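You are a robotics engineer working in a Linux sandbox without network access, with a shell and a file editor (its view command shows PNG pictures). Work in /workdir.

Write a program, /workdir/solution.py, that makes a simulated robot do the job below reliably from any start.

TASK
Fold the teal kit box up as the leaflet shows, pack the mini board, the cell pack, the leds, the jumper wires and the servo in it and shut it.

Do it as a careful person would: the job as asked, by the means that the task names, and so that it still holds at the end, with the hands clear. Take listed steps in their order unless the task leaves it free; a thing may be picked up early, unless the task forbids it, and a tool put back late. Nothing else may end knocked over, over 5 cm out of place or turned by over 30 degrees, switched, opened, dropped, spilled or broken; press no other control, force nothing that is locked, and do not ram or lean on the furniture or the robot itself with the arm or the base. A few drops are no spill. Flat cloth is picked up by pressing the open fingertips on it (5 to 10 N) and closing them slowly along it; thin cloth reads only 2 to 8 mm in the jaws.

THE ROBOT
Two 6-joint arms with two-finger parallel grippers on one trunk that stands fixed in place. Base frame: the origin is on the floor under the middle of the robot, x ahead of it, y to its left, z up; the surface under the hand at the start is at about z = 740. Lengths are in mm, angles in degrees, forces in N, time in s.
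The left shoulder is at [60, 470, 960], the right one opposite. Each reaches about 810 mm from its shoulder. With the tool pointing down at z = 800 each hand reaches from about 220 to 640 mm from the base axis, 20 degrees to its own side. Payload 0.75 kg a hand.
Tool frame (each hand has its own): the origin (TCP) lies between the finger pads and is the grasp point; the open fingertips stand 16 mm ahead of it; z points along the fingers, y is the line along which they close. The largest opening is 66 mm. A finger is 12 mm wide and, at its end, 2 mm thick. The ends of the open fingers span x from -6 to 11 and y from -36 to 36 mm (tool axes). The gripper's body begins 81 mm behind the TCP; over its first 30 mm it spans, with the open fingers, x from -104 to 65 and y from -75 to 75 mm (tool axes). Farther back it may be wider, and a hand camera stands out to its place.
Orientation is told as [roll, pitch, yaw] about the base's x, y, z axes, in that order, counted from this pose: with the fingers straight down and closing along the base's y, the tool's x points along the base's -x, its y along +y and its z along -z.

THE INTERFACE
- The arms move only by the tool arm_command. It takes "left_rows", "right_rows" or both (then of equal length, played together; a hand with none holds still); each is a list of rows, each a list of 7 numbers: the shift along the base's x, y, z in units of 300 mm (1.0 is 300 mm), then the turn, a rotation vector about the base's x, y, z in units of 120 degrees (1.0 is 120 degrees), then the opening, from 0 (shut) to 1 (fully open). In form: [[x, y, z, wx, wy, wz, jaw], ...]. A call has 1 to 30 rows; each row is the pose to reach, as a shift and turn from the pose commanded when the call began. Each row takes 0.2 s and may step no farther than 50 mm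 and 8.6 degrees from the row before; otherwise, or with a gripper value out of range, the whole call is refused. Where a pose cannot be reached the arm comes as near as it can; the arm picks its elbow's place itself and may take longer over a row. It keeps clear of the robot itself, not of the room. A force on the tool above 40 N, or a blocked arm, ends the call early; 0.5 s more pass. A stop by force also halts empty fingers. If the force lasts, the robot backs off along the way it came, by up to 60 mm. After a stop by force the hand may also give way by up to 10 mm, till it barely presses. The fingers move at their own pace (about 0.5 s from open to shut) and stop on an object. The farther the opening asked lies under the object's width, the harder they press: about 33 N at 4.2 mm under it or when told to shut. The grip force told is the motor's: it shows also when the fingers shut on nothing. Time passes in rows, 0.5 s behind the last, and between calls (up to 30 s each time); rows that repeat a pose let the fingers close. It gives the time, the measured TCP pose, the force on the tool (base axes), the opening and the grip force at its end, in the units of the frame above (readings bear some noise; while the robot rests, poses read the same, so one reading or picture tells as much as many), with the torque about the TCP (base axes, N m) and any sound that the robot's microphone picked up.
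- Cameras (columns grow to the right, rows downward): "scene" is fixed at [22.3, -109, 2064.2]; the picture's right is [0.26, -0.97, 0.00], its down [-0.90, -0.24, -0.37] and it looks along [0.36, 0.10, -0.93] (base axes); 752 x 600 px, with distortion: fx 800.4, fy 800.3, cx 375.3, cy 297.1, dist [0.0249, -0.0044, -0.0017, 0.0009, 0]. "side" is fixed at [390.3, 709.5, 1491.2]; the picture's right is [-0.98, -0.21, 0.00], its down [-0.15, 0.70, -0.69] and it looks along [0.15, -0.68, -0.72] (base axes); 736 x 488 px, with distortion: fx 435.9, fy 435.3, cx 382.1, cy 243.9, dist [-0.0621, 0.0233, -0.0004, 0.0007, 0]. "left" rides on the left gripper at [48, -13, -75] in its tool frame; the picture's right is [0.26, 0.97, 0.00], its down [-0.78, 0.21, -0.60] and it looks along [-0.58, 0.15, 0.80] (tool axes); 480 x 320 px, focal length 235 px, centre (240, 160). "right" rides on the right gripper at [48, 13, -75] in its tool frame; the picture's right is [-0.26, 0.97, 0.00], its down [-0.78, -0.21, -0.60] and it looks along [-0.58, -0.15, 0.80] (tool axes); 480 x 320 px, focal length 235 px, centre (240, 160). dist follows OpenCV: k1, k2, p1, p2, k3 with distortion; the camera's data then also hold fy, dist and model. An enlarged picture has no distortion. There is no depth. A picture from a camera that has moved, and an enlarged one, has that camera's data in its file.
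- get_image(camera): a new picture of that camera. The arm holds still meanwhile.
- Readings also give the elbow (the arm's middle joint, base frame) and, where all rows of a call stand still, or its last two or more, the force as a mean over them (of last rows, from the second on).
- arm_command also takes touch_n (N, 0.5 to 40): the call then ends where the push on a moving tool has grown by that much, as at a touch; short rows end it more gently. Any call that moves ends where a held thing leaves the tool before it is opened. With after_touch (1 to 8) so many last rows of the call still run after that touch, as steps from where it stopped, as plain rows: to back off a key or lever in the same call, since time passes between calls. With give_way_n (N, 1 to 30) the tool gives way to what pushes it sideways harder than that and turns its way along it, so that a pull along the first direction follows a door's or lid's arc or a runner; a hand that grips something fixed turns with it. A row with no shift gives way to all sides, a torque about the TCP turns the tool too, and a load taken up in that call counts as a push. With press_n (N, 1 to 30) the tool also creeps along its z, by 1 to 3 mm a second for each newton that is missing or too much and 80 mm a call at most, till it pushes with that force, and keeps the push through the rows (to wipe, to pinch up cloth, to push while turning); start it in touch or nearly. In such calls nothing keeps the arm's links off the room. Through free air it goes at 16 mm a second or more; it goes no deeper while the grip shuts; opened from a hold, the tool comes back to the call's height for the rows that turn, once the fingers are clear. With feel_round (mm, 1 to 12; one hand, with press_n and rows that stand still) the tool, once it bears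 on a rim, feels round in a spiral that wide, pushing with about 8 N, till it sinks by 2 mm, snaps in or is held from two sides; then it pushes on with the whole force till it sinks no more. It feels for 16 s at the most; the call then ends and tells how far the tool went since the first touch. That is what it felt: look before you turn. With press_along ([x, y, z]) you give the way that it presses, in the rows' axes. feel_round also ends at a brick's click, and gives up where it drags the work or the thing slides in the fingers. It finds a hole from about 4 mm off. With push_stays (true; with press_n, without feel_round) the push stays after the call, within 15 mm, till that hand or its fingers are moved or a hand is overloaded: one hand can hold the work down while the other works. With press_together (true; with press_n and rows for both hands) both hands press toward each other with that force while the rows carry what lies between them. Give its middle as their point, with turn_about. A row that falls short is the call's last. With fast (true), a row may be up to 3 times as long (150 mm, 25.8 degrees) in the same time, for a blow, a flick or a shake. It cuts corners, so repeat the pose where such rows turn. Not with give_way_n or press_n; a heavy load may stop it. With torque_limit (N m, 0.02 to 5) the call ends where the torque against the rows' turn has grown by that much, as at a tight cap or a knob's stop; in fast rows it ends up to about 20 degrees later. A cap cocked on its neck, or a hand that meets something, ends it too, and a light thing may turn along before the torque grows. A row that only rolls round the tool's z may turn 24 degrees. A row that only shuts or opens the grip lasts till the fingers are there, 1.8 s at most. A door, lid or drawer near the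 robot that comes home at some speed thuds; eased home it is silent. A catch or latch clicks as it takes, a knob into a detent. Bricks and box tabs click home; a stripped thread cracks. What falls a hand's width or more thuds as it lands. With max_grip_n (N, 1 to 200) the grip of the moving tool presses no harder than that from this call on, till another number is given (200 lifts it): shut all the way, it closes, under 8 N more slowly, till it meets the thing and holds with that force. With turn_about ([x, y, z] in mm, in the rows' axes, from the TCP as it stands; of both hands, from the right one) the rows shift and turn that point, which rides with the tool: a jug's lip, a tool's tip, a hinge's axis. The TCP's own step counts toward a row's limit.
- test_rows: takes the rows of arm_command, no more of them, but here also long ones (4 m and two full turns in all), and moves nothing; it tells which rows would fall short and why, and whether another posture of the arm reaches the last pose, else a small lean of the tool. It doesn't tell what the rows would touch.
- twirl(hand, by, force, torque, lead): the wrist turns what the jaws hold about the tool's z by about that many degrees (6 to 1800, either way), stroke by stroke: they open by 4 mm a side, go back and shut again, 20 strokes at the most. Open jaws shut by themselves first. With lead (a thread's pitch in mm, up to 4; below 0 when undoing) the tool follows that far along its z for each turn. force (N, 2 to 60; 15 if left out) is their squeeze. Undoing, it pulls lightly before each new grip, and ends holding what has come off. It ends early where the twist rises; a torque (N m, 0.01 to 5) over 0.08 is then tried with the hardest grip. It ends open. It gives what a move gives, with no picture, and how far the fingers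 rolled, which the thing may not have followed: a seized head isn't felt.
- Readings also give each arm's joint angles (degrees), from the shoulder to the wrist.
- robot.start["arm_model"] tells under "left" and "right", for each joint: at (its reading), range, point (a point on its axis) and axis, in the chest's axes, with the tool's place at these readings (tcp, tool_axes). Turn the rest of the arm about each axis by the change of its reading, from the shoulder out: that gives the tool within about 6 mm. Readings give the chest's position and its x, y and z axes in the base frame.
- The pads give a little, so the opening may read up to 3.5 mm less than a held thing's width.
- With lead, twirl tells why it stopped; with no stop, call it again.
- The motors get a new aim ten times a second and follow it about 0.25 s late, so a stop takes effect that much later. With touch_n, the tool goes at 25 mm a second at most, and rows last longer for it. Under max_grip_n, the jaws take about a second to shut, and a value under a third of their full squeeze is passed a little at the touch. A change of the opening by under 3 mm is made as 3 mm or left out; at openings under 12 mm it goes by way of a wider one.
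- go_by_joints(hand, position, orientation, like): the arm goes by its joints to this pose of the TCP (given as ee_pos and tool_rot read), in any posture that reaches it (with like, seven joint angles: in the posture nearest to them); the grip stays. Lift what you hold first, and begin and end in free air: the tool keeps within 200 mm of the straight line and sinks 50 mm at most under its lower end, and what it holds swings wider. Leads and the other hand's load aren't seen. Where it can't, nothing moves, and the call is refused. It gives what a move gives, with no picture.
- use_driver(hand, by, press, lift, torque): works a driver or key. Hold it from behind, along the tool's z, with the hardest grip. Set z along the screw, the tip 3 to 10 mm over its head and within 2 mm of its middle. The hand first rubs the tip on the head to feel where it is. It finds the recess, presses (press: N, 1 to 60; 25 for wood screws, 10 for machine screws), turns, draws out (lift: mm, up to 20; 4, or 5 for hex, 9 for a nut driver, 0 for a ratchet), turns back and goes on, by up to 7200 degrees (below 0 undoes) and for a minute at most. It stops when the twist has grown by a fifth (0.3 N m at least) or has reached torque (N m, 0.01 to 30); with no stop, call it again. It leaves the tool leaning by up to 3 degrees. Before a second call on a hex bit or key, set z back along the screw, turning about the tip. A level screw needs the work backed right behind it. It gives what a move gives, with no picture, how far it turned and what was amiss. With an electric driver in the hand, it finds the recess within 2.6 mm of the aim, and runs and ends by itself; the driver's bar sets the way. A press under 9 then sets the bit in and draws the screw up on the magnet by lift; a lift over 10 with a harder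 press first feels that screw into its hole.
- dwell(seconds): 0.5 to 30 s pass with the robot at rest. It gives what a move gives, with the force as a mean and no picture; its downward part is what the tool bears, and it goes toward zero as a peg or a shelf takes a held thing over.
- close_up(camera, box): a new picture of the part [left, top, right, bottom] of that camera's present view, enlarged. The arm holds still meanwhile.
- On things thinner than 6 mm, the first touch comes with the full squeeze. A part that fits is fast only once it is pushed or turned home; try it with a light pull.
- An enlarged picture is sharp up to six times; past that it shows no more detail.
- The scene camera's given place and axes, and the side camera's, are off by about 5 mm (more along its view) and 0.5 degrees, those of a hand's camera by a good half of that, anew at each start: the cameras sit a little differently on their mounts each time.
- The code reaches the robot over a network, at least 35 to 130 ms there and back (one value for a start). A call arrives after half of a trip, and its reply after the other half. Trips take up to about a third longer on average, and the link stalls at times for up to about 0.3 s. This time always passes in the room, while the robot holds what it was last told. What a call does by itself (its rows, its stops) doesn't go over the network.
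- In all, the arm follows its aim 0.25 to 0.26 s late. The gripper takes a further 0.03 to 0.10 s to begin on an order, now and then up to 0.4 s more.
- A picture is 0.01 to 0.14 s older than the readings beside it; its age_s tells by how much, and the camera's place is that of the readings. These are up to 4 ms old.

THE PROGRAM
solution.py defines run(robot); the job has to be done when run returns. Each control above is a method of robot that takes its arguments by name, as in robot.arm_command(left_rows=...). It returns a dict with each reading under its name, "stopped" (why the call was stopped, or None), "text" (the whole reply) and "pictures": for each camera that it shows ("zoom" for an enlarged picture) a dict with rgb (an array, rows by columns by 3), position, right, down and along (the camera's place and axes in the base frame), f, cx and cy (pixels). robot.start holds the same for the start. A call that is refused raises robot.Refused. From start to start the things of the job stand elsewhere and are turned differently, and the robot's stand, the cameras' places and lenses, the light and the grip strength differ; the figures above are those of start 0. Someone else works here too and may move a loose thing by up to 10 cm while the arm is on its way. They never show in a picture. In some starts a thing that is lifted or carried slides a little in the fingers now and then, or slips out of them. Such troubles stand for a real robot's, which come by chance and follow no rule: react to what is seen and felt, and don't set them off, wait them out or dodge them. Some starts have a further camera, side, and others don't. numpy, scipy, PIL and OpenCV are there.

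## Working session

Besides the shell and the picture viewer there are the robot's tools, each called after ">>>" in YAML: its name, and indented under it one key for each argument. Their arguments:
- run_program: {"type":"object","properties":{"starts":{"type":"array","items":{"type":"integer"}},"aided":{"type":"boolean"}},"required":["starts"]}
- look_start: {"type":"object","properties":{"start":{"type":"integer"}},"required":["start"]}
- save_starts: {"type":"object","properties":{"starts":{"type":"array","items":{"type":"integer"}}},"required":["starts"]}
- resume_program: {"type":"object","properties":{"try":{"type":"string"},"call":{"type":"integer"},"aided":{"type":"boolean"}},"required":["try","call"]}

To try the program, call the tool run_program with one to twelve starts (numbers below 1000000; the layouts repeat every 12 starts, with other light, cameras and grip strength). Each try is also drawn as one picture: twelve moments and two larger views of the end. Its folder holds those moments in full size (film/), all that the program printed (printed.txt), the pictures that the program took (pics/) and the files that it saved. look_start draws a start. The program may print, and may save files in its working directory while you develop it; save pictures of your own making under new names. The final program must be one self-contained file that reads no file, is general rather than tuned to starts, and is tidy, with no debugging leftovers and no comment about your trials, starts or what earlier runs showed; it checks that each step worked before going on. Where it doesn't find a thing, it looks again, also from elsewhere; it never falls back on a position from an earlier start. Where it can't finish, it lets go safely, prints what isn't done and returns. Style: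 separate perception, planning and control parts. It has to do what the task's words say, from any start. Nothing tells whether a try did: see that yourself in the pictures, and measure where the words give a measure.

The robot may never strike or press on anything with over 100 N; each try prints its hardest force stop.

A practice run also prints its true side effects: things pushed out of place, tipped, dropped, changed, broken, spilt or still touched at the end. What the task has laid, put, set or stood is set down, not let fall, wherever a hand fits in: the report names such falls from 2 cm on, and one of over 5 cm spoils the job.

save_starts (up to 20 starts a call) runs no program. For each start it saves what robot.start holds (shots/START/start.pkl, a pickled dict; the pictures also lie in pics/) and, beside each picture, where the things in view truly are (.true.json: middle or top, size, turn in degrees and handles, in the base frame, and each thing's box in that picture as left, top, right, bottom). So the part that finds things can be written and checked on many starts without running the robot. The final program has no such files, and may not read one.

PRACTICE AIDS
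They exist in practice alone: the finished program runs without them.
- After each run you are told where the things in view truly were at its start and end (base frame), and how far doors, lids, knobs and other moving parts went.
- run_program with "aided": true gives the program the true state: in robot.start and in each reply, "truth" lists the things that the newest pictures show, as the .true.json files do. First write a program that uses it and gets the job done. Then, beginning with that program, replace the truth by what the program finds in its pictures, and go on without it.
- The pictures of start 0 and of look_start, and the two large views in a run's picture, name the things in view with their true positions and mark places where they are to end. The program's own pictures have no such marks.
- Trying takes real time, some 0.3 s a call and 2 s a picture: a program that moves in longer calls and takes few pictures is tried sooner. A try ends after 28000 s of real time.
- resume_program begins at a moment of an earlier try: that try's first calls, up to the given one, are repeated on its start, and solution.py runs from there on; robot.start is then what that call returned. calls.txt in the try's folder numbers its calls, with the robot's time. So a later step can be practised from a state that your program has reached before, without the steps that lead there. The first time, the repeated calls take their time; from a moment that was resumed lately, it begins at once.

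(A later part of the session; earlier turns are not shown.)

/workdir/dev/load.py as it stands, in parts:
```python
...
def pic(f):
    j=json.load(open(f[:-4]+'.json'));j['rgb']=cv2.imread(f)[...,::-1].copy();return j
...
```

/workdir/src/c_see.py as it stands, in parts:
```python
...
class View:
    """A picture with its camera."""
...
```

```bash
cd /workdir; cat src/g_pack.py src/h_job.py; cat dev/log.py dev/dev.sh dev/last.sh dev/brief.sh
```

```text
# ======================================================================== packing

class Packer:
    """The right hand's work with the packets."""

    def __init__(self, rig, eyes):
        self.rig, self.eyes, self.arm = rig, eyes, rig.right

    def heights(self, without, box=None):
        others = [p for name, p in self.eyes.packets.items() if name != without]
        return height_map(self.eyes.table, box or self.eyes.box, others)

    def level(self, packet):
        """The height of what the packet lies on."""
        return CARD * Plan.read(Plan.covered([self.eyes.box.hulls()["floor"]]), packet.origin)

    def stow(self, name):
        """Put a packet into the box; one that is out of easy reach is brought nearer first."""
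        heights = self.heights(name)
        if not self.transfer(name, slots(self.eyes.box, self.eyes.packets[name], heights)[:12], heights):
            self.put_aside(name, Plan.distance(Plan.covered(self.eyes.box.hulls().values())) < 45)

    def put_aside(self, name, zone):
        """Take a packet to a free place on the table, outside a zone."""
        heights, packet = self.heights(name), self.eyes.packets[name]
        if not self.transfer(name, free_spots(self.arm, packet, self.eyes.table, heights, zone), heights):
            self.slide(packet, heights)

    def hover(self, grasp, height):
        """Hold the open hand over a grasp, so that its camera sees the packet."""
        tip = grasp.tip + 14 * grasp.R[:, 0] * [1, 1, 0] + height * grasp.R[:, 2] / grasp.R[2, 2]
        tip = self.rig.within_reach("right", tip, grasp.R)
        near = np.linalg.norm((tip - self.arm.tip)[:2]) < 60
        self.rig.travel("right", tip, grasp.R, OPENING, height if near else 110)

    def transfer(self, name, goals, heights):
        """Pick a packet up and set it down at one of the goals; False if there is no way to do so."""
        eyes, packet = self.eyes, self.eyes.packets[name]
        for _ in range(4):
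            plan = plan_transfer(self.arm, packet, self.level(packet), goals, heights)
            if not plan:
                return False
            take, put, goal = plan
            self.hover(take, 37 + Plan.read(heights, packet.footprint(40)).max().clip(18, WALL_TOP))
            seen = eyes.packet_near(packet)
            if not seen:
                eyes.packed.pop(name, None)
                raise Trouble(f"the {name} is no longer where it was")
            seen = seen.put(Frame(*seen.origin[:2], packet.yaw + wrap(seen.yaw - packet.yaw, 180)))
            if seen.is_near(packet, 10, 8) and (seen.size == packet.size).all():
                break
            packet = seen
        else:
            raise Trouble(f"the {name} does not stay in one place")
        eyes.packed.pop(name, None)
        take.tip, take.R = seen.at(packet.local(take.tip)), seen.R @ packet.R.T @ take.R
        self.carry(name, take, put, heights, self.level(goal) > 0)
        if self.level(goal):
            self.hover(put, 75)
            eyes.packed[name] = eyes.packet_near(packet.put(goal)) or packet.put(goal), eyes.box
        return True

    def holds(self, grasp):
        return grasp.width - 6 < self.arm.width < grasp.width + 4

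    def check_hold(self, name, grasp):
        if not self.holds(grasp):
            raise Trouble(f"the {name} is not in the fingers")

    def carry(self, name, take, put, heights, into_box):
        """Grip, carry and set down. In trouble, a packet that is still held goes back to where it was."""
        rig = self.rig
        rig.move(speed=80, right=[Aim(take.tip - 30 * take.R[:, 2], take.R, take.jaw), Aim(take.tip)])
        rig.move(right=Aim(take.tip + np.clip(take.tip - self.arm.tip, -3, 3)))
        rig.move(hold=3, right=Aim(jaw=0))
        try:
            self.check_hold(name, take)
            rig.move(speed=110, right=carrying_path(take, put, heights))
            self.check_hold(name, take)
            if into_box:
                self.eyes.see_unmoved(5, 3)
        except Trouble:
            if self.holds(take):
                rig.move(speed=80, right=carrying_path(self.arm.aim, take, heights))
                self.set_down(name, take)
            raise
        self.set_down(name, put)

    def set_down(self, name, grasp):
        rig = self.rig
        self.check_hold(name, grasp)
        rig.move(speed=70, hold=1, right=Aim(grasp.tip + 12 * Z))
        self.check_hold(name, grasp)
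        aside = np.clip(grasp.tip - self.arm.tip, -3, 3) * [0.6, 0.6, 0]
        rig.move(speed=30, hold=1, right=Aim(grasp.tip + aside))
        rig.move(hold=2, right=Aim(jaw=grasp.jaw))
        rig.move(speed=80, right=Aim(grasp.tip - 62 * grasp.R[:, 2]))

    def search(self):
        """Look over the table with the hand's camera for packets that the scene camera does not show."""
        for x, y in ((380, -140), (520, -100), (560, -260), (480, -400), (340, -380), (420, -260)):
            if len(self.eyes.packets) == len(PACKETS):
                break
            R = tool_axes([0.45, 0.3, -1], [-0.55, 0.83, 0])
            self.rig.travel("right", self.rig.within_reach("right", np.array([x, y, TABLE + 170]), R), R, OPENING, 170)
            self.eyes.packets = find_packets(self.rig.hand_view("right")[0]) | self.eyes.packets

    def slide(self, packet, heights):
        """Draw a packet that cannot be gripped where it lies toward more room, with a fingertip on its top."""
        top = packet.origin + (self.level(packet) + packet.size[2]) * Z
        home = unit((self.arm.model.chain.shoulder - top) * [1, 1, 0])
        room = np.minimum(Plan.distance(heights > CARD + 1), self.eyes.table.inside)
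        step = max((about_z(a) @ home * length for a in range(0, 360, 20) for length in (20, 45)),
                   key=lambda d: min(Plan.read(room, packet.footprint() + d).min(), 35) + 0.3 * d @ home
                   - 100 * (Plan.read(room, packet.footprint(-3) + d / 2).min() == 0))
        R = least_lean(self.arm, lambda a: tool_axes(-Z * cos(a) - home * sin(a), np.cross(home, Z)), [top, top + step])
        self.rig.travel("right", top + 12 * Z, R, 0, 110)
        self.rig.move(speed=30, right=[Aim(top), Aim(force=-3 * Z), Aim(top + step, force=unit(step) * 2 - 3 * Z)])
        self.rig.back_off("right", 50)

# ======================================================================== the job

# Hand poses over the blank for calibrating an arm: u, v, height, the fingers' slant along u and v, their roll.
CALIBRATION_POSES = [(-40, 90, 130, 0, 0.2, -60), (-60, 60, 110, 0.3, 0.6, -80), (40, 60, 120, 0.5, 0.3, -50),
                     (60, 20, 110, 0.1, 0.9, -20), (-20, 40, 140, -0.3, 0.8, 0), (-80, 0, 120, -0.2, 0.3, 20),
                     (0, 20, 130, 0.4, 0.5, 50), (60, 40, 110, 0.6, 0.6, 80), (-60, -20, 110, 0.2, 1, 30),
                     (0, 0, 100, 0, 0.6, -30)]
MOST_TRIES = 6
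EARS = {f"{SIDE[s]} {END[f]} ear": (s, f) for f in (1, -1) for s in SIDE}
WALL_DOUBTS = [{f"{side} wall": angles(72, 96)} for side in SIDE.values()]
FRONT_DOUBTS = [{"front wall": angles(0, 90, 15), "wall top": (50, 90), "inner wall": (0, 30, 60, 90)},
                {"front wall": angles(0, 93, 3)}]
LID_DOUBTS = [{"back wall": angles(0, 90, 6), "lid": (0, 15, 30, 45, 60, 75, 91)},
              {"back wall": angles(0, 91)}, {"lid": angles(-3, 93)}]
TUCK_DOUBT = {"tuck": angles(0, 90)}


class Step:
    """A piece of work: what it is called, how it is done, and the folds that it may change."""

    def __init__(self, name, action, doubts=()):
        self.name, self.action, self.doubts = name, action, doubts


class Job:
    """Decides from what is seen which step comes next, and repeats those that did not work."""

    def __init__(self, robot):
        self.rig = Rig(robot)
        self.eyes = Eyes(self.rig)
        self.folder, self.packer = Folder(self.rig, self.eyes), Packer(self.rig, self.eyes)
        self.tries, self.passed = collections.Counter(), set()
        self.table, self.stations = None, {}
        self.to_do = [("folding the tray", self.next_for_tray), ("folding the lid", self.next_for_lid),
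                      ("packing", self.next_for_packing), ("shutting the lid", self.next_for_shutting)]

    @property
    def box(self):
        return self.eyes.box

    def prepare(self):
        """Find the things, and learn from pictures of the blank where the hands truly are."""
        self.rig.park(*HANDS)
        self.eyes.find_blank()
        for hand in HANDS:
            if not any(self.calibrate(hand) for _ in range(3)):
                raise Trouble(f"the {hand} hand's camera does not find the blank")
        self.eyes.survey()
        offset = np.mean([arm.model.errors[6:8] for arm in self.rig.arms.values()], 0)
        self.table = self.eyes.table
        self.stations = plan_stations(self.table, self.box, offset)

    def calibrate(self, hand):
        arm, box, side, shots = self.rig.arms[hand], self.box, 1 if hand == "left" else -1, []
        for u, v, z, slant_u, slant_v, roll in CALIBRATION_POSES:
            R = tool_axes([slant_u, -side * slant_v, -1], about_z(side * (roll - 55)) @ Y)
            tips = (box.at(u, v * side, z) + np.array([-0.5, 0.7 * side, 0]) * back for back in range(0, 200, 15))
            tip = next((p for p in tips if arm.can_reach(p, R, 15)), None)
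            if tip is not None:
                self.rig.move(speed=200, spin=40, **{hand: Aim(tip, R, OPENING)})
                shots.append((*self.rig.hand_view(hand), box))
        self.rig.park(hand)
        if not self.eyes.look().is_near(box, 1.5, 0.5):
            return False
        agreeing, miss = calibrate_arm(arm.model, shots)
        if agreeing < 300 or miss > 0.8:
            arm.model.errors[:] = 0
            return False
        arm.adopt()
        try:
            touch = self.folder.touch(hand)
        except Trouble:
            touch = None
        self.rig.park(hand)
        if touch:
            calibrate_arm(arm.model, shots, [touch])
            arm.adopt()
        self.eyes.look()
        return bool(touch)

    def work(self):
        while self.to_do:
            step = self.to_do[0][1]()
            if step:
                self.take(step)
            else:
                self.to_do.pop(0)

    def take(self, step):
        if self.tries[step.name] >= MOST_TRIES:
            raise Trouble(f"could not {step.name}")
        try:
            step.action()
        except Trouble as trouble:
            print(f"{step.name}: {trouble}")
            self.let_go()
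        self.tries[step.name] += 1
        self.rig.park(*HANDS)
        self.eyes.look(*step.doubts)

    def let_go(self):
        """Loosen any grip and draw back the hands that are at work, the one that holds the box down last."""
        for arm in sorted(self.rig.arms.values(), key=lambda arm: -arm.tip[2]):
            with contextlib.suppress(Trouble):
                arm.adopt()
                if 3 < arm.width < OPENING - 3:
                    self.rig.move(hold=2, **{arm.name: Aim(jaw=min(OPENING, arm.width + 16), force=0)})
                if arm.tip[2] < TABLE + 200:
                    self.rig.back_off(arm.name, 70)

    def at_station(self, station, step):
        """The step, or first what brings the box to the station for it and makes room there."""
        goal, eyes, moving = self.stations[station], self.eyes, f"move the box for the {station}"
        there = self.box.is_near(goal, 14, 3.5)
        there = there and (has_foothold(self.table, self.box, station) or self.tries[moving] > 2)
        eyes.survey()
        if not there:
            self.packer.search()
        path = [self.box] if there else plan_drag(eyes.table, self.box, goal)
        zone = work_zone(self.box, path, self.stations, station)
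        for name, packet in sorted(eyes.packets.items(), key=lambda item: item[1].origin[0]):
            in_the_way = Plan.read(zone, packet.footprint(-8 if there else 0)).any()
            if in_the_way and not is_stowed(self.box, packet, -10) and self.tries[f"put the {name} aside"] < 5:
                return Step(f"put the {name} aside", lambda: self.packer.put_aside(name, zone))
        move = self.folder.tow if self.front_stands() else self.folder.drag
        return step if there else Step(moving, lambda: move(path))

    def stands(self, panel, least):
        """Whether a panel is folded far enough. One that has passed before may since have been pushed back a little."""
        if self.box[panel] < (min(least, 68) if panel in self.passed else least):
            return False
        self.passed.add(panel)
        return True

    def front_stands(self):
        """Whether the front wall is upright, which it stays only while the inner wall is hooked over the ears."""
        return self.box["front wall"] > 80

    def next_for_tray(self):
        box, folder, tries = self.box, self.folder, self.tries
        if self.front_stands():
            folder.expect({"wall top": 90, "inner wall": 90})
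            if self.rig.clicks >= 2 or tries["seat the tabs"] >= 2:
                return None
            return self.at_station("front", Step("seat the tabs", folder.secure_front, FRONT_DOUBTS + WALL_DOUBTS))
        for s, side in SIDE.items():
            wall = f"{side} wall"
            ears = [ear for ear in EARS if ear.startswith(side)]
            n = tries[f"fold the {wall}"]
            if not self.stands(wall, 85.5 - n):
                doubts = [{wall: angles(0, 99)}, *({ear: angles(-60, 15, 3)} for ear in ears)]
                return self.at_station(wall, Step(f"fold the {wall}", lambda: folder.fold_wall(s, n), doubts))
        for ear, (s, f) in EARS.items():
            if box[ear] < 78 and (f > 0 or box["front wall"] < 20):
                doubts = WALL_DOUBTS + [{ear: angles(-60, 111)}]
                return self.at_station("front", Step(f"fold the {ear}", lambda: folder.fold_ear(s, f), doubts))
        n = tries["square the walls"]
        leaning = [s for s, side in SIDE.items() if box[f"{side} wall"] < 86 - n]
        if leaning:
            step = Step("square the walls", lambda: folder.square_walls(leaning, n), WALL_DOUBTS)
            return self.at_station("front", step)
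        if box["front wall"] < 20 and not self.stands("wall top", 35):
            n = tries["crease the wall's top"]
            return self.at_station("front", Step("crease the wall's top", lambda: folder.crease_wall_top(n),
                                                 [{"wall top": angles(0, 75), "inner wall": (0,)}]))
        return self.at_station("front", Step("fold the front wall", folder.fold_front, FRONT_DOUBTS + WALL_DOUBTS))

    def next_for_lid(self):
        box, folder, tries = self.box, self.folder, self.tries
        if box["back wall"] > 15:
            return None
        for s, side in SIDE.items():
            wing = f"{side} wing"
            n = tries[f"fold the {wing}"]
            if not self.stands(wing, 86.5 - n):
                step = Step(f"fold the {wing}", lambda: folder.fold_wing(s, n), [{wing: angles(0, 105)}])
                return self.at_station(wing if wing in LID_STATIONS else "lid", step)
        if box["tuck"] < 38:
            n = tries["crease the tuck"]
            return self.at_station("lid", Step("crease the tuck", lambda: folder.crease_tuck(n), [TUCK_DOUBT]))
        return self.at_station("lid", Step("fold the back wall", folder.fold_back_wall, LID_DOUBTS))

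    def next_for_packing(self):
        eyes, shoulder = self.eyes, self.rig.right.model.chain.shoulder
        eyes.survey()
        self.packer.search()
        effort = {name: np.linalg.norm(packet.origin - shoulder) + 100 * self.tries[f"pack the {name}"]
                  for name, packet in eyes.packets.items() if not is_stowed(self.box, packet)}
        if effort:
            name = min(effort, key=effort.get)
            step = Step(f"pack the {name}", lambda: self.packer.stow(name))
            return step if self.box.is_near(self.stations["lid"], 25, 10) else self.at_station("lid", step)
        for name in PACKETS:
            if name not in eyes.packets:
                return Step(f"find the {name}", lambda: None)
        return None

    def next_for_shutting(self):
        if self.box["back wall"] > 82 and self.box["lid"] > 82:
            return None
        step = Step("shut the lid", self.folder.shut_lid, LID_DOUBTS + [TUCK_DOUBT])
        return step if self.box.is_near(self.stations["lid"], 25, 10) else self.at_station("lid", step)


def run(robot):
    job = Job(robot)
    try:
        job.prepare()
        job.work()
        print("The kit box is folded, packed and shut.")
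    except Exception as trouble:
        job.let_go()
        with contextlib.suppress(Trouble):
            job.rig.park(*HANDS)
        print(f"Stopped: {trouble}. Not done: {', '.join(name for name, _ in job.to_do)}.")
"""development wrapper: logs moves and looks against the truth, keeps state for resuming"""
import glob,pickle,json,time,os,sys,traceback
for _f in sorted(glob.glob('/workdir/src/[a-y]*.py')): exec(compile(open(_f).read(),_f,'exec'))
np.set_printoptions(precision=1,suppress=True,linewidth=200)
NAMES={'left side':'near wall','right side':'far wall','left front ear':'near front ear','right front ear':'far front ear','left back ear':'near back ear','right back ear':'far back ear','left lid wing':'near wing','right lid wing':'far wing','lid flap':'tuck'}
SH={'near wall':'NW','far wall':'FAR','near front ear':'nfe','far front ear':'ffe','near back ear':'nbe','far back ear':'fbe','front wall':'FW','wall top':'WT','inner wall':'IW','back wall':'BW','lid':'LID','near wing':'nwg','far wing':'fwg','tuck':'TK'}
class S: n=0;T={};said={};job=None;kept={};extra='';off=None;t0=time.time();ts=0
def out(*a):
    with open('log.txt','a') as f: print(*a,file=f)
def print(*a,_p=print,**k):
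    _p(*a,**k)
    if not k: out('!!',*a)
def note(r):
    S.ts=r.get('time_s',S.ts)
    for t in r.get('truth',[]): S.T[t['name']]=t
def truefolds(): return {NAMES.get(n[13:],n[13:]):t['now'] for n,t in S.T.items() if 'now' in t and n.startswith('teal')}
def state():
    o='';b=S.T.get('teal kit box')
    if b:
        p=np.r_[b['centre'],b['yaw'],b['tilt']]
        if 'box' not in S.said or np.abs(p-S.said['box']).max()>1.9: S.said['box']=p;o+='box(%.0f,%.0f,%.0f y%.0f t%.0f) '%tuple(p-[0,0,741,0,0])
    for n,v in truefolds().items():
        if abs(v-S.said.get(n,0))>1.4: S.said[n]=v;o+=f'{SH[n]}={v:.0f} '
    return o
_call=Rig.call
def call(s,control,**k):
    S.n+=1;r=_call(s,control,**k);note(r)
    if r.get('stopped'): S.extra+=' STOP:'+r['stopped'][:60]
    if r.get('heard'): S.extra+=' heard:'+str(r['heard'])
    return r
Rig.call=call
def where():
    f=[x for x in traceback.extract_stack() if 'src/' in x.filename and 'control' not in x.filename and x.name not in('work','move','see_unmoved','hold')]
    return f'{f[-1].name}:{f[-1].lineno}' if f else ''
_move=Rig.move
def move(s,**k):
    try: _move(s,**k)
    finally:
        B=S.job.box or Frame(0,0,0);f=lambda v,k=0:','.join(f'{x:.{k}f}' for x in v);o=f'  {S.n} {where()}'
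        for h in HANDS:
            if h in k and (not(isinstance(k[h],list) and k[h][-1].tip is None) or len([x for x in HANDS if x in k])==1):
                a=s.arms[h];o+=f" {h[0].upper()} {f(B.local(a.tip))} e {f((a.tip-a.aim.tip)@B.R)} F {f(a.force@B.R)}"+(f" w{a.width}" if a.width>a.aim.jaw+1 else '')
        out(o,'|',state()+S.extra);S.extra=''
Rig.move=move
_fit=fit_box
def fit_box(*a,**k):
    r=_fit(*a,**k);S.share=r[1];return r
_look=Eyes.look
def look(s,*doubts):
    b=_look(s,*doubts);t=S.T.get('teal kit box');o=''
    if t:
        d=np.r_[b.origin[:2]-t['centre'][:2],b.yaw-t['yaw']]
        if S.off is None: S.off=d
        o=f'err {d-S.off}'
    T=truefolds();names=[n for d in doubts for n in d]
    out(f"{'' if doubts else '  '}{S.n} look {b.origin[:2]} {b.yaw:.1f} q{S.share:.2f} {o}",' '.join(f"{SH[n]}={b[n]:.0f}"+(f"({T[n]:.0f})" if n in T and abs(T[n]-b[n])>1.5 else '') for n in SH if n in names or n in T and abs(T[n]-b[n])>4))
    return b
Eyes.look=look
_cal=calibrate_arm
def calibrate_arm(model,shots,touches=()):
    t=time.time();pickle.dump([(cv2.imencode('.png',v.rgb)[1],q,m,(*b.origin[:2],b.yaw)) for v,q,m,b in shots],open(f'shots_{model.chain.sign}.pkl','wb'))
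    dz=[round(model.tip(q)[0][2]-z,1) for q,z in touches];r=_cal(model,shots,touches);touches and out('cal dz',*dz,len(shots),r[0],round(r[1],2),model.errors,round(time.time()-t));return r
_pn=Eyes.packet_near
def packet_near(s,q):
    n=S.n;p=_pn(s,q);out('  hand sees' if S.n==n+1 else '!! scene sees',q.name,p and (p.origin-q.origin)[:2],p and round(wrap(p.yaw-q.yaw,180)),p and p.size)
    return p
Eyes.packet_near=packet_near
_take=Job.take
def take(s,step):
    e=s.eyes;S.kept[S.n]=dict(arms={h:(a.model.errors,) for h,a in s.rig.arms.items()},box=(*e.box.origin[:2],e.box.yaw,e.box.folds),errors=e.errors,stations={k:(*f.origin[:2],f.yaw) for k,f in s.stations.items()},tries=dict(s.tries),todo=len(s.to_do),heard=s.rig.clicks,packed={n:((*p.origin[:2],p.yaw,p.size),(*b.origin[:2],b.yaw)) for n,(p,b) in e.packed.items()},off=S.off,scene=S.scene)
    pickle.dump(S.kept,open('kept.pkl','wb'))
    out(f'== {S.n} {step.name} (sim {S.ts:.0f} real {time.time()-S.t0:.0f})')
    if S.stop and S.stop in step.name: raise Trouble('stop asked')
    _take(s,step)
Job.take=take
def dev(run_no=None,call=0,stop=None,before=None):
    def go(robot):
        S.stop=stop;S.kept={};S.T={};S.said={};S.off=None;S.n=0;S.t0=time.time();note(robot.start);K=None
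        if run_no:
            S.kept={k:v for k,v in pickle.load(open(glob.glob(f'/workdir/runs/{run_no}*/kept.pkl')[0],'rb')).items() if k<=call};K=S.kept[call]
            robot.start.setdefault('pictures',{})['scene']=K['scene']
            if 'left_ee_pos' not in robot.start: robot.start.update(robot.dwell(seconds=.5));robot.start['pictures']={'scene':K['scene']};call_=1
            else: call_=0
        S.scene={k:(np.zeros_like(v) if k=='rgb' else v) for k,v in robot.start['pictures']['scene'].items()}
        S.job=job=Job(robot)
        try:
            if K:
                S.n=call+call_;S.off=K['off'];e=job.eyes;e.box=Box(*K['box']);e.errors=K['errors'];job.stations={k:Frame(*v) for k,v in K['stations'].items()}
                job.tries.update(K['tries']);job.passed={n for n in PANELS if e.box[n]>68 and any('ear' in k for k in K['tries'])};job.to_do=job.to_do[-K['todo']:];job.rig.clicks=K['heard'] if isinstance(K['heard'],int) else K['heard'].count('click');job.stations.setdefault('near wing',job.stations['lid']);e.packed={n:(Packet(n,*p),Frame(*b)) for n,(p,b) in K.get('packed',{}).items()}
                for h,a in job.rig.arms.items(): a.model.errors=K['arms'][h][0];job.rig.jump(h,PARKING[h],DOWN)
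                before and exec(before,globals(),dict(job=job,e=e,f=job.folder))
                e.survey();job.table=e.table
            else: job.prepare();out('stations',[(round(f.origin[0]),round(f.origin[1])) for k,f in job.stations.items()],'cam',job.eyes.errors,'off',S.off,'found',len(job.eyes.packets),'edge',[Plan.POINTS[job.table.top[:,int(Plan.cells(np.array([0,y]))[1])].argmax(),0,0] for y in (-50,80)])
            job.work();out('DONE',S.n,f'sim {S.ts:.0f} real {time.time()-S.t0:.0f}',{SH[k]:round(v) for k,v in truefolds().items()})
        except Exception as e: out('ERR',repr(e),' < '.join(f'{x.name}:{x.lineno}' for x in traceback.extract_tb(e.__traceback__)[::-1]))
    return go
printf "import sys; sys.path.insert(0,'/workdir/dev')\nfrom log import dev\nrun=dev($1)\n" > /workdir/solution.py
# usage: sh dev/last.sh [run glob] [all]  -> step-level lines; with 'all' every move
for R in $(ls -d /workdir/runs/${1:-$(ls /workdir/runs | tail -1 | cut -c1-3)}*); do echo "# $R"; if [ -n "$2" ]; then cat $R/log.txt; else grep -v '^  ' $R/log.txt; fi | sed 's/  */ /g;s/\[ /[/g;s/ \]/]/g'; done
# one short paragraph per run: steps taken more than once, troubles, end state
for R in $(ls -d /workdir/runs/${1:-$(ls /workdir/runs | tail -1 | cut -c1-3)}*); do echo "# $(basename $R) $(grep '^==' $R/log.txt | sed -E 's/^== [0-9]+ //; s/ \(sim.*//' | sort | uniq -c | awk '$1>1{$1=$1"x"; printf "%s; ",$0}')"
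grep -E '^(!!|ERR|DONE)' $R/log.txt | sed "s/[{}']//g; s/: /=/g" | cut -c1-200 | uniq -c | sed 's/^ *1 //'; done
```

```bash
cd /workdir; sh dev/last.sh 056_start158 all | tail -15; echo; sh dev/last.sh 056_start166 all | tail; ls runs/056_start166/pics; cat runs/056_start158/calls.txt | tail -8
```

```text
# /workdir/runs/056_start158
 5 calibrate:61 L -42,91,128 e -2,1,-2 F -5,2,-0 | box(349,37,0 y-27 t0) 
 7 calibrate:61 L -60,60,111 e 0,-0,1 F 5,-2,-2 | 
 9 calibrate:61 L 39,61,119 e -1,1,-1 F -5,2,0 | 
 11 calibrate:61 L 60,20,110 e 0,0,-0 F -6,1,2 | 
 13 calibrate:61 L -21,41,137 e -1,1,-3 F 7,-1,-2 | 
 15 calibrate:61 L -82,-1,117 e -2,-1,-3 F -6,3,1 | 
 17 calibrate:61 L -0,20,129 e -0,-0,-1 F 2,0,3 | 
 19 calibrate:61 L 60,40,110 e -0,0,-0 F -4,3,3 | 
 21 calibrate:61 L 21,17,111 e 0,0,0 F 5,-2,-3 | 
ERR Trouble('a pose was out of reach') _send:214 < move:177 < move:37 < calibrate:61 < <genexpr>:47 < prepare:47 < go:93

# /workdir/runs/056_start166
ERR Trouble('the teal blank is not to be seen') find_blank:434 < prepare:45 < go:93
000_left.json
000_left.png
000_right.json
000_right.png
000_scene.json
000_scene.png
000_side.json
000_side.png
003_scene.json
003_scene.png
004_zoom.json
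004_zoom.png
005_scene.json
005_scene.png
006_zoom.json
006_zoom.png
007_scene.json
007_scene.png
008_zoom.json
008_zoom.png
14 14.8 s get_image
15 16.4 s arm_command
16 16.4 s get_image
17 18.2 s arm_command
18 18.3 s get_image
19 19.7 s arm_command
20 19.7 s get_image
21 21.1 s arm_command
```

```bash
cd /workdir; sh dev/last.sh 056_start161 all | awk '/== .* crease the wall/{p=1} p' | head -70
```

```text
== 309 crease the wall's top (sim 457 real 294)
 310 press:25 L -2,-103,129 e -2,0,-1 F -6,8,1 | 
 311 look [380.6 31.1] 2.8 q0.91 err [0.8 0.7 -0.2] 
 312 press:29 L -1,-103,18 e -1,-0,1 F -4,8,3 | 
 313 press:30 L -0,-103,3 e -0,-0,-1 F -3,6,23 | 
 314 look [380.6 31.] 2.8 q0.92 err [0.8 0.6 -0.2] 
 315 lift_edge:112 R -3,-177,13 e -3,-0,-4 F -1,-0,2 | 
 316 lift_edge:113 R -3,-177,9 e -3,-1,2 F -4,-4,16 | 
 317 lift_edge:119 R -1,-174,8 e -1,-4,1 F -9,-12,14 | 
 318 lift_edge:121 L -1,-103,2 e -1,-0,-2 F -3,14,26 R -1,-171,9 e 0,3,0 F -1,-11,4 | 
 319 lift_edge:126 R -1,-150,55 e 0,-7,-4 F -3,-13,6 | WT=36 IW=15 
 320 lift_edge:129 L -1,-103,3 e -1,-0,-2 F -2,6,22 R -1,-176,44 e -1,-1,-2 F 5,4,-2 | WT=12 IW=-1 
 321 crease_wall_top:267 R 0,-196,83 e 0,-1,-2 F 5,2,-3 | WT=49 IW=1 
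 322 crease_wall_top:268 L 2,-59,56 e 1,1,-2 F 5,-7,-3 | 
 323 take:99 L 0,-59,166 e -1,1,-4 F -1,1,-2 | 
 325 take:99 R 1,-196,169 e 1,-1,-1 F -0,0,-3 | 
327 look [380.9 31.3] 3.3 q0.92 err [0.2 -0. -0.7] WT=49 IW=0
== 329 fold the front wall (sim 492 real 315)
 330 press:25 L -3,41,97 e -3,-1,-3 F -5,5,-0 | 
 331 look [380.9 31.4] 3.4 q0.91 err [0.1 0. -0.7] 
 332 press:29 L -2,41,14 e -2,-1,-2 F 0,-1,2 | 
 333 press:30 L -2,41,3 e -2,-1,-1 F -2,3,24 | box(388,19,0 y4 t0) 
 334 look [382.3 29.8] 3.3 q0.93 err [0.6 0.4 -0.7] 
 335 fold_front:299 R -3,-186,74 e -3,0,-3 F -4,-1,2 | 
 336 fold_front:304 R -0,-154,130 e 0,-2,-3 F 6,4,-2 | FW=41 
 337 fold_front:306 R -1,-138,70 e -1,3,0 F -4,-3,2 | FW=47 WT=51 
 338 fold_front:311 R -0,-111,71 e -0,2,-2 F -3,-4,2 | FW=62 WT=57 
 339 fold_front:311 R -1,-88,69 e -1,1,-2 F -4,-4,2 | FW=75 WT=60 
 340 fold_front:311 R -0,-65,61 e -0,0,-2 F -5,-10,5 | nfe=93 FW=90 IW=2 ffe=93 
 341 fold_front:311 R 1,-61,52 e 2,-1,-1 F -4,-9,6 | NW=88 WT=82 IW=6 
 342 fold_front:311 R 1,-60,44 e 2,-1,-0 F -3,-7,6 w49.1 | WT=92 IW=14 
 344 fold_front:311 R 1,-63,34 e 2,-1,-0 F 1,-2,6 | NW=90 WT=97 IW=30 STOP:stopped in row 2 (right hand): the held thing left the tool;
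 346 fold_front:311 R 1,-68,22 e 1,-1,-0 F -0,-4,6 | nfe=91 IW=54 ffe=91 STOP:stopped in row 2 (right hand): the held thing left the tool;
 348 pinch_inner_wall:338 R 2,-71,19 e 1,-4,-0 F -5,-11,1 | IW=61 STOP:stopped in row 3 (right hand): the held thing left the tool;
 349 pinch_inner_wall:338 R 2,-73,21 e 2,3,-0 F 7,6,-4 w23.8 | nfe=90 FW=89 WT=94 IW=67 ffe=90 
 350 pinch_inner_wall:338 R 2,-73,22 e 2,2,1 F 4,0,-5 w20.3 | WT=88 IW=77 
 351 pinch_inner_wall:338 R 2,-74,22 e 2,1,1 F 7,-0,-3 w18.7 | WT=84 IW=83 
 352 pinch_inner_wall:338 R 1,-74,23 e 1,1,1 F 7,-1,-1 w18.3 | 
 353 pinch_inner_wall:338 R 0,-75,24 e 0,3,2 F -3,-8,1 w18.7 | 
 354 pinch_inner_wall:338 R -1,-74,20 e -1,1,1 F -1,2,4 | NW=89 WT=89 IW=75 
 355 pinch_inner_wall:338 R -1,-74,20 e -1,4,1 F 4,5,-4 w19.9 | WT=84 IW=81 
 356 pinch_inner_wall:338 R -0,-71,23 e -0,-4,3 F -9,-15,8 | FW=90 WT=86 IW=72 
 357 pinch_inner_wall:338 R 1,-75,23 e 1,1,3 F 3,1,2 w19.1 | WT=80 IW=86 
 358 pinch_inner_wall:338 R -0,-76,24 e -0,-1,3 F 3,-2,2 w14.8 | WT=73 IW=98 
 359 pinch_inner_wall:338 R 1,-76,25 e 1,-1,3 F 3,-4,2 w14.0 | IW=100 
 360 pinch_inner_wall:338 R 0,-77,25 e 0,-1,3 F 3,-4,3 w13.7 | 
 361 pinch_inner_wall:338 R 0,-77,25 e 0,2,3 F -4,-9,2 w14.0 | 
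 362 pinch_inner_wall:338 R -1,-74,18 e -1,1,-1 F 1,4,3 | FW=89 WT=81 IW=86 
 363 pinch_inner_wall:338 R -1,-76,19 e -1,2,-0 F 3,5,-2 w16.0 | WT=76 IW=95 
 364 seat_tabs:321 R -0,-77,82 e -0,-1,-3 F 1,-1,-3 | NW=87 FW=52 WT=55 IW=56 
 365 seat_tabs:324 R -0,-77,62 e -0,1,1 F -0,2,26 | NW=90 nfe=94 WT=53 IW=66 ffe=92 
 366 seat_tabs:326 R 0,-78,83 e 0,-0,-2 F 0,1,-3 | NW=87 nfe=90 IW=56 ffe=89 
 367 seat_tabs:329 R 1,-56,63 e 0,0,0 F -3,-4,2 w59.3 | box(390,20,0 y4 t0) NW=89 nfe=96 FW=49 WT=66 IW=54 ffe=94 STOP:stopped in row 17 (right hand): the force on the tool passed
!! fold the front wall: stopped in row 17 (right hand): the force on the tool passed its limit at 53 N (the readings are from after the stop); the commanded pose is now the measured one
 368 let_go:108 R 1,-56,62 e -0,0,-1 F 0,-1,5 | nfe=93 FW=47 ffe=90 
 369 let_go:110 R -18,-57,125 e -1,-0,-4 F 1,1,-2 | NW=86 nfe=90 WT=56 
 370 let_go:110 L -2,73,63 e 0,2,-3 F 5,-4,-3 | 
 371 take:99 L -2,73,165 e 0,2,-5 F -0,0,-4 | ffe=89 
 373 take:99 R -18,-58,165 e -1,-1,-5 F 0,-1,-3 | 
375 look [384.2 30.6] 3.8 q0.93 err [0.4 0.3 -0.3] NW=87 FAR=89 FW=46 WT=90(56) IW=30(55)
== 377 fold the front wall (sim 566 real 356)
 378 press:25 L -3,42,97 e -3,0,-3 F -4,6,0 | 
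 379 look [384.1 30.6] 3.8 q0.90 err [0.3 0.3 -0.2] WT=90(56) IW=30(55)
 380 press:29 L -1,43,14 e -1,1,-2 F 1,-1,1 | 
 381 press:30 L -1,42,3 e -1,0,-1 F -3,5,24 | 
 382 look [385. 29.6] 3.8 q0.91 err [0.2 0.2 -0.3] WT=90(56) IW=30(55)
 383 fold_front:299 R -4,-187,74 e -4,-1,-3 F -3,-1,2 | 
 384 fold_front:304 R 0,-154,130 e 0,-2,-3 F 5,3,-1 | FW=52 
 385 fold_front:306 R -2,-138,69 e -2,4,-1 F -4,-2,2 | 
 386 fold_front:311 R -3,-110,71 e -3,3,-2 F -5,-2,3 | 
```

```bash
cd /workdir; for s in 156 157 160 162 163; do echo "# $s"; sh dev/last.sh 056_start$s all | awk '/== .* fold the front wall/{p=1} /== .* move the box for the near wing/{p=0} p' | grep -E 'fold_front:311|pinch|seat_tabs' | sed 's/STOP:.*/STOP/; s/pinch_inner_wall:338/p/; s/fold_front:311/f/' | tail -n +5; done; sh dev/last.sh 056_start161 all | grep -E "cal dz|stations"
```

```text
# 156
 358 f R 0,-59,43 e 1,0,-1 F -3,-6,6 | NW=90 WT=92 IW=13 
 360 f R 0,-61,33 e 1,0,-1 F -3,-7,6 | nfe=92 WT=98 IW=29 STOP
 362 f R 2,-67,24 e 2,-0,1 F -3,-8,7 | IW=54 STOP
 364 p R 2,-70,21 e 2,-3,1 F -4,-11,2 | nfe=90 IW=61 STOP
 365 p R 3,-73,23 e 2,3,2 F 5,4,-2 w18.1 | WT=78 IW=90 
 366 p R 3,-75,23 e 3,0,2 F 4,1,-0 w14.3 | WT=73 IW=99 
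 367 p R 2,-77,23 e 2,-1,2 F 5,-2,1 w9.2 | IW=108 
 368 p R 2,-76,24 e 2,-1,2 F 4,-2,-1 w10.0 | 
 369 p R 3,-77,24 e 3,1,2 F -2,-9,2 w8.6 | WT=77 IW=103 
 370 p R -1,-76,17 e -1,-1,-2 F -1,0,2 | IW=101 
 371 p R -1,-77,18 e -1,1,-1 F 4,6,0 w8.4 | WT=80 
 372 seat_tabs:321 R -1,-77,82 e -1,-1,-3 F 0,-1,-3 | IW=99 
 373 seat_tabs:324 R -0,-78,61 e -0,0,0 F -1,1,24 | WT=89 IW=90 heard:click, click
 374 seat_tabs:326 R -1,-78,81 e -1,-0,-4 F -1,-1,-3 | 
# 157
 366 f R -0,-59,44 e 1,0,0 F -2,-7,6 | NW=90 WT=91 IW=14 
 368 f R 1,-62,33 e 2,-0,-1 F -3,-8,8 | nfe=92 WT=98 IW=30 STOP
 370 f R 2,-68,22 e 3,-1,-1 F -2,-6,6 | nfe=90 IW=55 ffe=90 STOP
 372 p R 3,-69,21 e 2,-2,1 F -4,-12,3 | IW=61 STOP
 373 p R 3,-73,23 e 3,2,2 F 1,-3,5 w18.2 | WT=78 IW=89 
 374 p R 3,-76,24 e 3,-0,3 F 6,1,-0 w13.7 | WT=72 IW=100 
 375 p R 2,-78,23 e 2,-2,2 F 4,-2,-2 w8.9 | IW=109 
 376 p R 2,-77,23 e 2,-1,2 F 5,-2,1 w10.3 | 
 377 p R 2,-78,24 e 2,0,2 F -1,-6,2 w8.6 | WT=76 IW=104 
 378 p R -0,-77,17 e -0,-2,-2 F 1,1,1 | IW=101 
 379 p R -1,-78,16 e -1,-0,-3 F 4,7,-7 w8.4 | WT=79 
 380 seat_tabs:321 R 0,-77,83 e 0,-1,-2 F 0,1,-3 | IW=100 
 381 seat_tabs:324 R -1,-78,61 e -1,0,-0 F -1,1,25 | WT=90 IW=90 heard:click, click
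 382 seat_tabs:326 R -2,-78,83 e -2,-0,-2 F 0,1,-4 | 
# 160
 391 f R -1,-60,42 e -0,-0,-2 F -2,-5,7 | NW=90 WT=96 IW=13 
 393 f R 0,-62,32 e 1,-0,-1 F -1,-4,3 | nfe=92 IW=32 ffe=91 STOP
 395 f R 0,-68,24 e 0,-1,1 F -2,-6,9 | WT=98 IW=54 STOP
 397 p R 1,-70,22 e 0,-3,2 F -7,-14,6 | nfe=90 IW=61 STOP
 398 p R 0,-72,22 e 0,4,2 F 4,5,-2 w22.6 | FW=89 WT=93 IW=69 ffe=90 
 399 p R 1,-73,23 e 1,2,2 F 4,1,-0 w18.9 | NW=89 WT=85 IW=81 
 400 p R 0,-74,24 e 0,2,3 F 3,-2,0 w16.1 | WT=79 IW=90 
 401 p R 1,-75,24 e 1,0,2 F 2,-4,3 w13.9 | WT=74 IW=98 
 402 p R 0,-75,24 e 0,3,2 F -3,-10,3 w13.9 | 
 403 p R -1,-73,19 e -1,2,-0 F 1,2,2 | WT=83 IW=83 
 404 p R -1,-75,19 e -1,3,-0 F 3,6,-1 w14.9 | WT=74 IW=98 
 405 p R 1,-70,21 e 1,-3,1 F -5,-13,6 | 
 406 p R 2,-78,21 e 2,-3,1 F 3,2,-0 w9.0 | box(393,8,0 y2 t0) FW=90 WT=70 IW=110 
 407 p R 2,-77,22 e 2,-2,1 F 4,-0,1 w8.7 | 
 408 p R 2,-77,22 e 2,-2,1 F 5,-1,-0 w9.3 | 
 409 p R 2,-77,22 e 2,-1,0 F 4,-2,-1 w9.9 | 
 410 p R 1,-78,22 e 1,0,-0 F -3,-9,2 w8.4 | WT=76 IW=104 
 411 p R -0,-77,15 e -0,-2,-4 F 2,2,1 | IW=102 
 412 p R -0,-78,15 e -0,-0,-4 F 7,10,-7 w8.7 | WT=78 
 413 seat_tabs:321 R 0,-77,83 e 0,-1,-2 F -0,-2,-3 | 
 414 seat_tabs:324 R -1,-77,62 e -1,1,1 F -0,1,25 | WT=89 IW=90 heard:click, click
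 415 seat_tabs:326 R 1,-78,82 e 1,0,-3 F -0,-0,-3 | 
# 162
 320 f R -0,-61,41 e 1,-2,-3 F -6,-8,7 | NW=90 WT=95 IW=14 
 322 f R 0,-65,29 e 1,-4,-5 F 0,-4,6 | WT=97 IW=36 STOP
 324 f R 1,-70,21 e 1,-3,-2 F 0,-5,7 | nfe=90 IW=55 STOP
 326 p R 3,-71,20 e 2,-4,-0 F -6,-14,3 | IW=62 STOP
 327 p R 3,-74,21 e 3,1,-0 F 6,5,-4 w22.8 | FW=89 WT=90 IW=73 
 328 p R 3,-77,22 e 3,-1,1 F 8,1,-2 w17.1 | NW=88 WT=79 IW=90 
 329 p R 2,-77,22 e 2,-2,1 F 7,-1,-2 w15.7 | WT=77 IW=93 
 330 p R 2,-77,23 e 2,-1,1 F 7,-1,-2 w15.7 | 
 331 p R 1,-78,24 e 1,1,2 F -4,-8,1 w16.1 | 
 332 p R -0,-75,18 e -0,-0,-1 F 1,1,4 | WT=84 IW=82 
 333 p R 1,-78,19 e 1,0,0 F 5,6,-3 w15.7 | WT=75 IW=96 
 334 p R 2,-72,21 e 2,-5,2 F -6,-14,5 | 
 335 p R 3,-79,21 e 3,-3,0 F 6,2,-2 w13.6 | FW=90 WT=69 IW=105 
 336 p R 3,-80,21 e 3,-5,0 F 6,-0,-2 w8.8 | IW=110 
 337 p R 2,-80,21 e 2,-4,0 F 6,-2,-2 w9.1 | 
 338 p R 3,-80,22 e 3,-4,0 F 8,-3,-2 w9.8 | 
 339 p R 1,-81,21 e 1,-2,-1 F -4,-11,1 w8.4 | WT=75 IW=106 
 340 p R -2,-77,14 e -2,-2,-5 F 2,3,0 | WT=77 IW=102 
 341 p R -1,-81,13 e -1,-3,-6 F 7,8,-7 w8.8 | WT=78 
 342 seat_tabs:321 R 1,-78,83 e 1,-2,-2 F -1,-1,-3 | IW=101 
 343 seat_tabs:324 R -2,-76,62 e -2,2,1 F 0,2,26 | WT=89 IW=90 heard:click, click
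 344 seat_tabs:326 R -1,-78,83 e -1,0,-2 F -1,0,-3 | 
# 163
 348 f R 3,-63,44 e 3,-3,1 F -5,-9,8 w48.8 | NW=88 WT=80 IW=26 
 349 f R 2,-66,34 e 3,-4,-0 F -3,-7,8 | nfe=93 NW=90 WT=98 IW=30 ffe=93 
 351 f R 4,-70,23 e 4,-3,0 F 1,-3,8 | nfe=92 IW=55 ffe=92 STOP
 352 p R 4,-72,21 e 4,-5,1 F -4,-11,3 | IW=60 
 353 p R 4,-77,23 e 4,-2,2 F 6,4,-2 w15.6 | nfe=90 NW=89 WT=73 IW=98 ffe=90 
 354 p R 4,-79,24 e 4,-3,3 F 5,-1,0 w12.0 | WT=69 IW=106 
 355 p R 4,-80,24 e 4,-4,3 F 4,-3,0 w9.6 | IW=110 
 356 p R 4,-80,24 e 4,-5,2 F 4,-4,1 w10.0 | 
 357 p R 5,-81,23 e 5,-2,2 F -2,-11,3 w8.6 | WT=77 IW=104 
 358 p R -2,-76,17 e -2,-1,-2 F 2,1,2 | WT=78 IW=101 
 359 p R -2,-81,15 e -2,-3,-4 F 6,8,-1 w8.4 | 
 360 seat_tabs:321 R -1,-79,81 e -1,-3,-4 F -0,1,-4 | WT=80 IW=99 
 361 seat_tabs:324 R -1,-78,62 e -1,-0,1 F -2,-2,25 | WT=90 IW=90 heard:click, click
 362 seat_tabs:326 R -2,-79,81 e -2,-1,-4 F -1,0,-3 | 
cal dz 1.6 10 1018 0.26 [-0.4 -0.1 -0.1 2.1 -1.1 0.8 -10.1 15.1 1. 0.1 0.1 0.1 3.7 -1.2 -5.8 0.2 -0.2 -0. -0. -0.2] 2
cal dz -1.7 10 1302 0.25 [0.7 -0. -0.1 -3.1 -0.9 -1.8 -9. 12.8 1.4 -0.3 -0.4 0.2 -2.5 3.3 -2. 0.1 -0.1 -0.1 0.1 0.5] 1
stations [(415, 29), (375, 26), (375, 24), (393, -121), (385, -121)] cam [-0.8 -0.4 -0.1] off [-6.2 10.4 0.] found 5 edge [np.float64(236.0), np.float64(236.0)]
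```

View /workdir/runs/056_start166/pics/004_zoom.png

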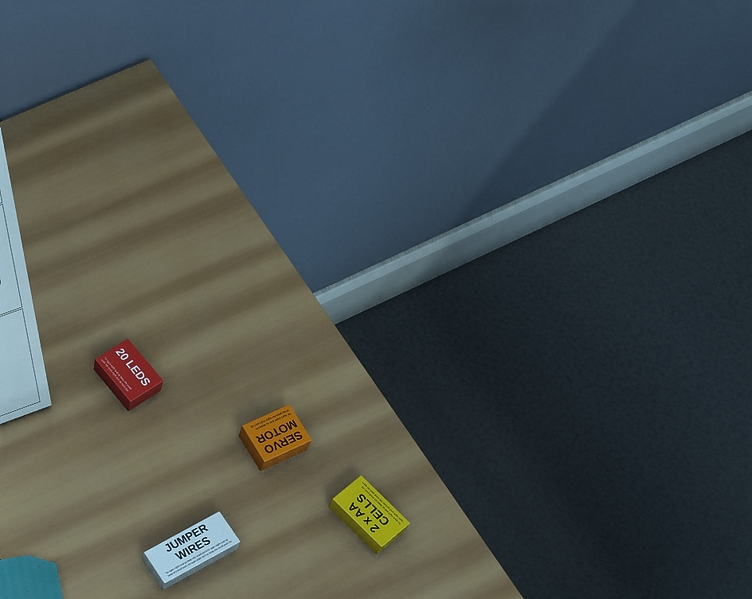

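```bash
cd /workdir; cat dev/load.py; cat > /tmp/t.py <<'E'
import sys; sys.path.insert(0,'/workdir/dev')
from load import *
v=View(pic('/workdir/runs/056_start166/pics/003_scene.png'))
a=np.hstack([v.rgb[...,::-1], cv2.cvtColor((v.card*255).astype(np.uint8),cv2.COLOR_GRAY2BGR)])
cv2.imwrite('/tmp/a.png',a)
E
python3 /tmp/t.py; ls shots | wc -l; ls shots | tr '\n' ' '
```

```text
import glob,pickle,json,time,os,sys
for _f in sorted(glob.glob('/workdir/src/[a-y]*.py')): exec(compile(open(_f).read(),_f,'exec'))
np.set_printoptions(precision=1,suppress=True,linewidth=200)
def pic(f):
    j=json.load(open(f[:-4]+'.json'));j['rgb']=cv2.imread(f)[...,::-1].copy();return j
def overlay(view,box,k=1):
    im=view.rgb.copy();im[np.isnan(view.card)]//=3
    px=np.stack(np.meshgrid(np.arange(im.shape[1]),np.arange(im.shape[0])),-1)
    m=cast(view.place,view.rays(px),box.placings())[1].reshape(im.shape[:2]).astype(np.uint8)
    im[cv2.morphologyEx(m,cv2.MORPH_GRADIENT,np.ones((2,2)))>0]=(255,0,255);return im
32
0 1 10 100 101 102 103 104 105 106 107 108 109 11 110 111 112 113 114 115 116 117 118 119 2 3 4 5 6 7 8 9 
```

View /tmp/a.png

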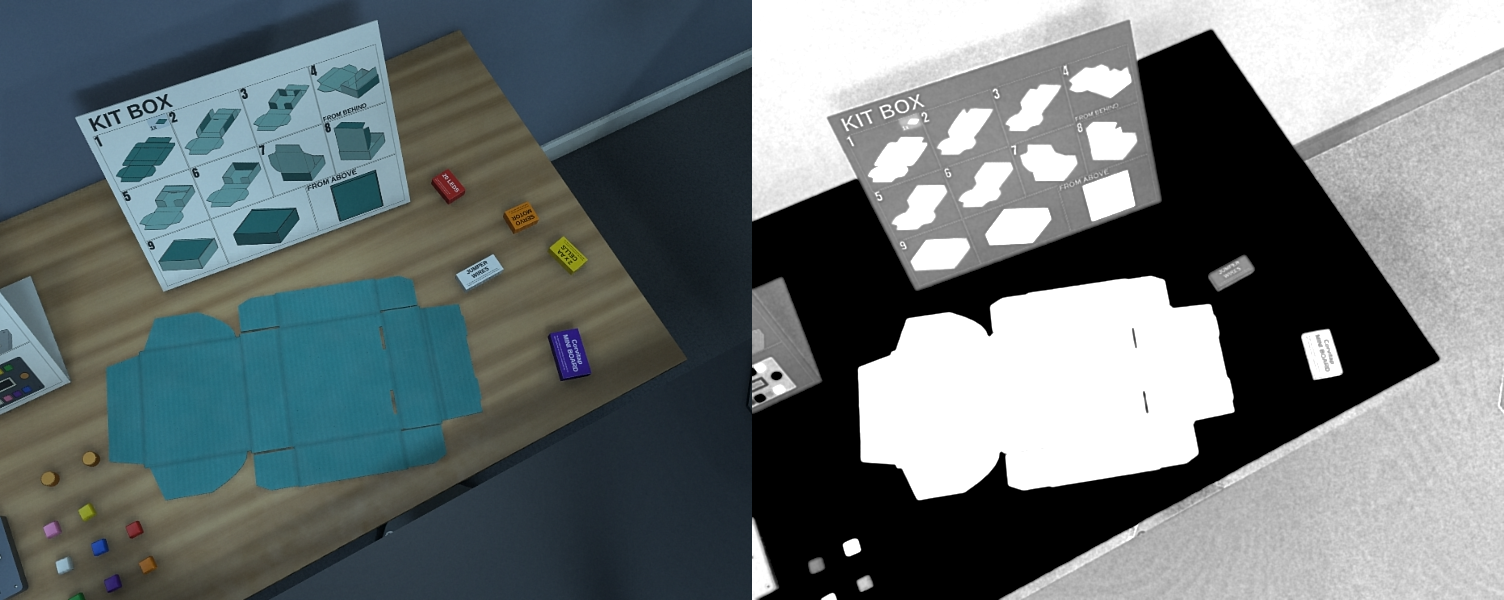

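>>> save_starts:
  starts: [168,169,170,171,172,173,174,175,176,177,178,179,180,181,182,183,184,185,186,187]

```text
shots/168: start.pkl, pics/000_scene.true.json, pics/000_right.true.json, pics/000_left.true.json, pics/000_side.true.json
shots/169: start.pkl, pics/000_scene.true.json, pics/000_right.true.json, pics/000_left.true.json, pics/000_side.true.json
shots/170: start.pkl, pics/000_scene.true.json, pics/000_right.true.json, pics/000_left.true.json, pics/000_side.true.json
shots/171: start.pkl, pics/000_scene.true.json, pics/000_right.true.json, pics/000_left.true.json, pics/000_side.true.json
shots/172: start.pkl, pics/000_scene.true.json, pics/000_right.true.json, pics/000_left.true.json, pics/000_side.true.json
shots/173: start.pkl, pics/000_scene.true.json, pics/000_right.true.json, pics/000_left.true.json, pics/000_side.true.json
shots/174: start.pkl, pics/000_scene.true.json, pics/000_right.true.json, pics/000_left.true.json, pics/000_side.true.json
shots/175: start.pkl, pics/000_scene.true.json, pics/000_right.true.json, pics/000_left.true.json, pics/000_side.true.json
shots/176: start.pkl, pics/000_scene.true.json, pics/000_right.true.json, pics/000_left.true.json, pics/000_side.true.json
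shots/177: start.pkl, pics/000_scene.true.json, pics/000_right.true.json, pics/000_left.true.json, pics/000_side.true.json
shots/178: start.pkl, pics/000_scene.true.json, pics/000_right.true.json, pics/000_left.true.json, pics/000_side.true.json
shots/179: start.pkl, pics/000_scene.true.json, pics/000_right.true.json, pics/000_left.true.json, pics/000_side.true.json
shots/180: start.pkl, pics/000_scene.true.json, pics/000_right.true.json, pics/000_left.true.json, pics/000_side.true.json
shots/181: start.pkl, pics/000_scene.true.json, pics/000_right.true.json, pics/000_left.true.json, pics/000_side.true.json
shots/182: start.pkl, pics/000_scene.true.json, pics/000_right.true.json, pics/000_left.true.json, pics/000_side.true.json
shots/183: start.pkl, pics/000_scene.true.json, pics/000_right.true.json, pics/000_left.true.json, pics/000_side.true.json
shots/184: start.pkl, pics/000_scene.true.json, pics/000_right.true.json, pics/000_left.true.json, pics/000_side.true.json
shots/185: start.pkl, pics/000_scene.true.json, pics/000_right.true.json, pics/000_left.true.json, pics/000_side.true.json
shots/186: start.pkl, pics/000_scene.true.json, pics/000_right.true.json, pics/000_left.true.json, pics/000_side.true.json
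shots/187: start.pkl, pics/000_scene.true.json, pics/000_right.true.json, pics/000_left.true.json, pics/000_side.true.json
```

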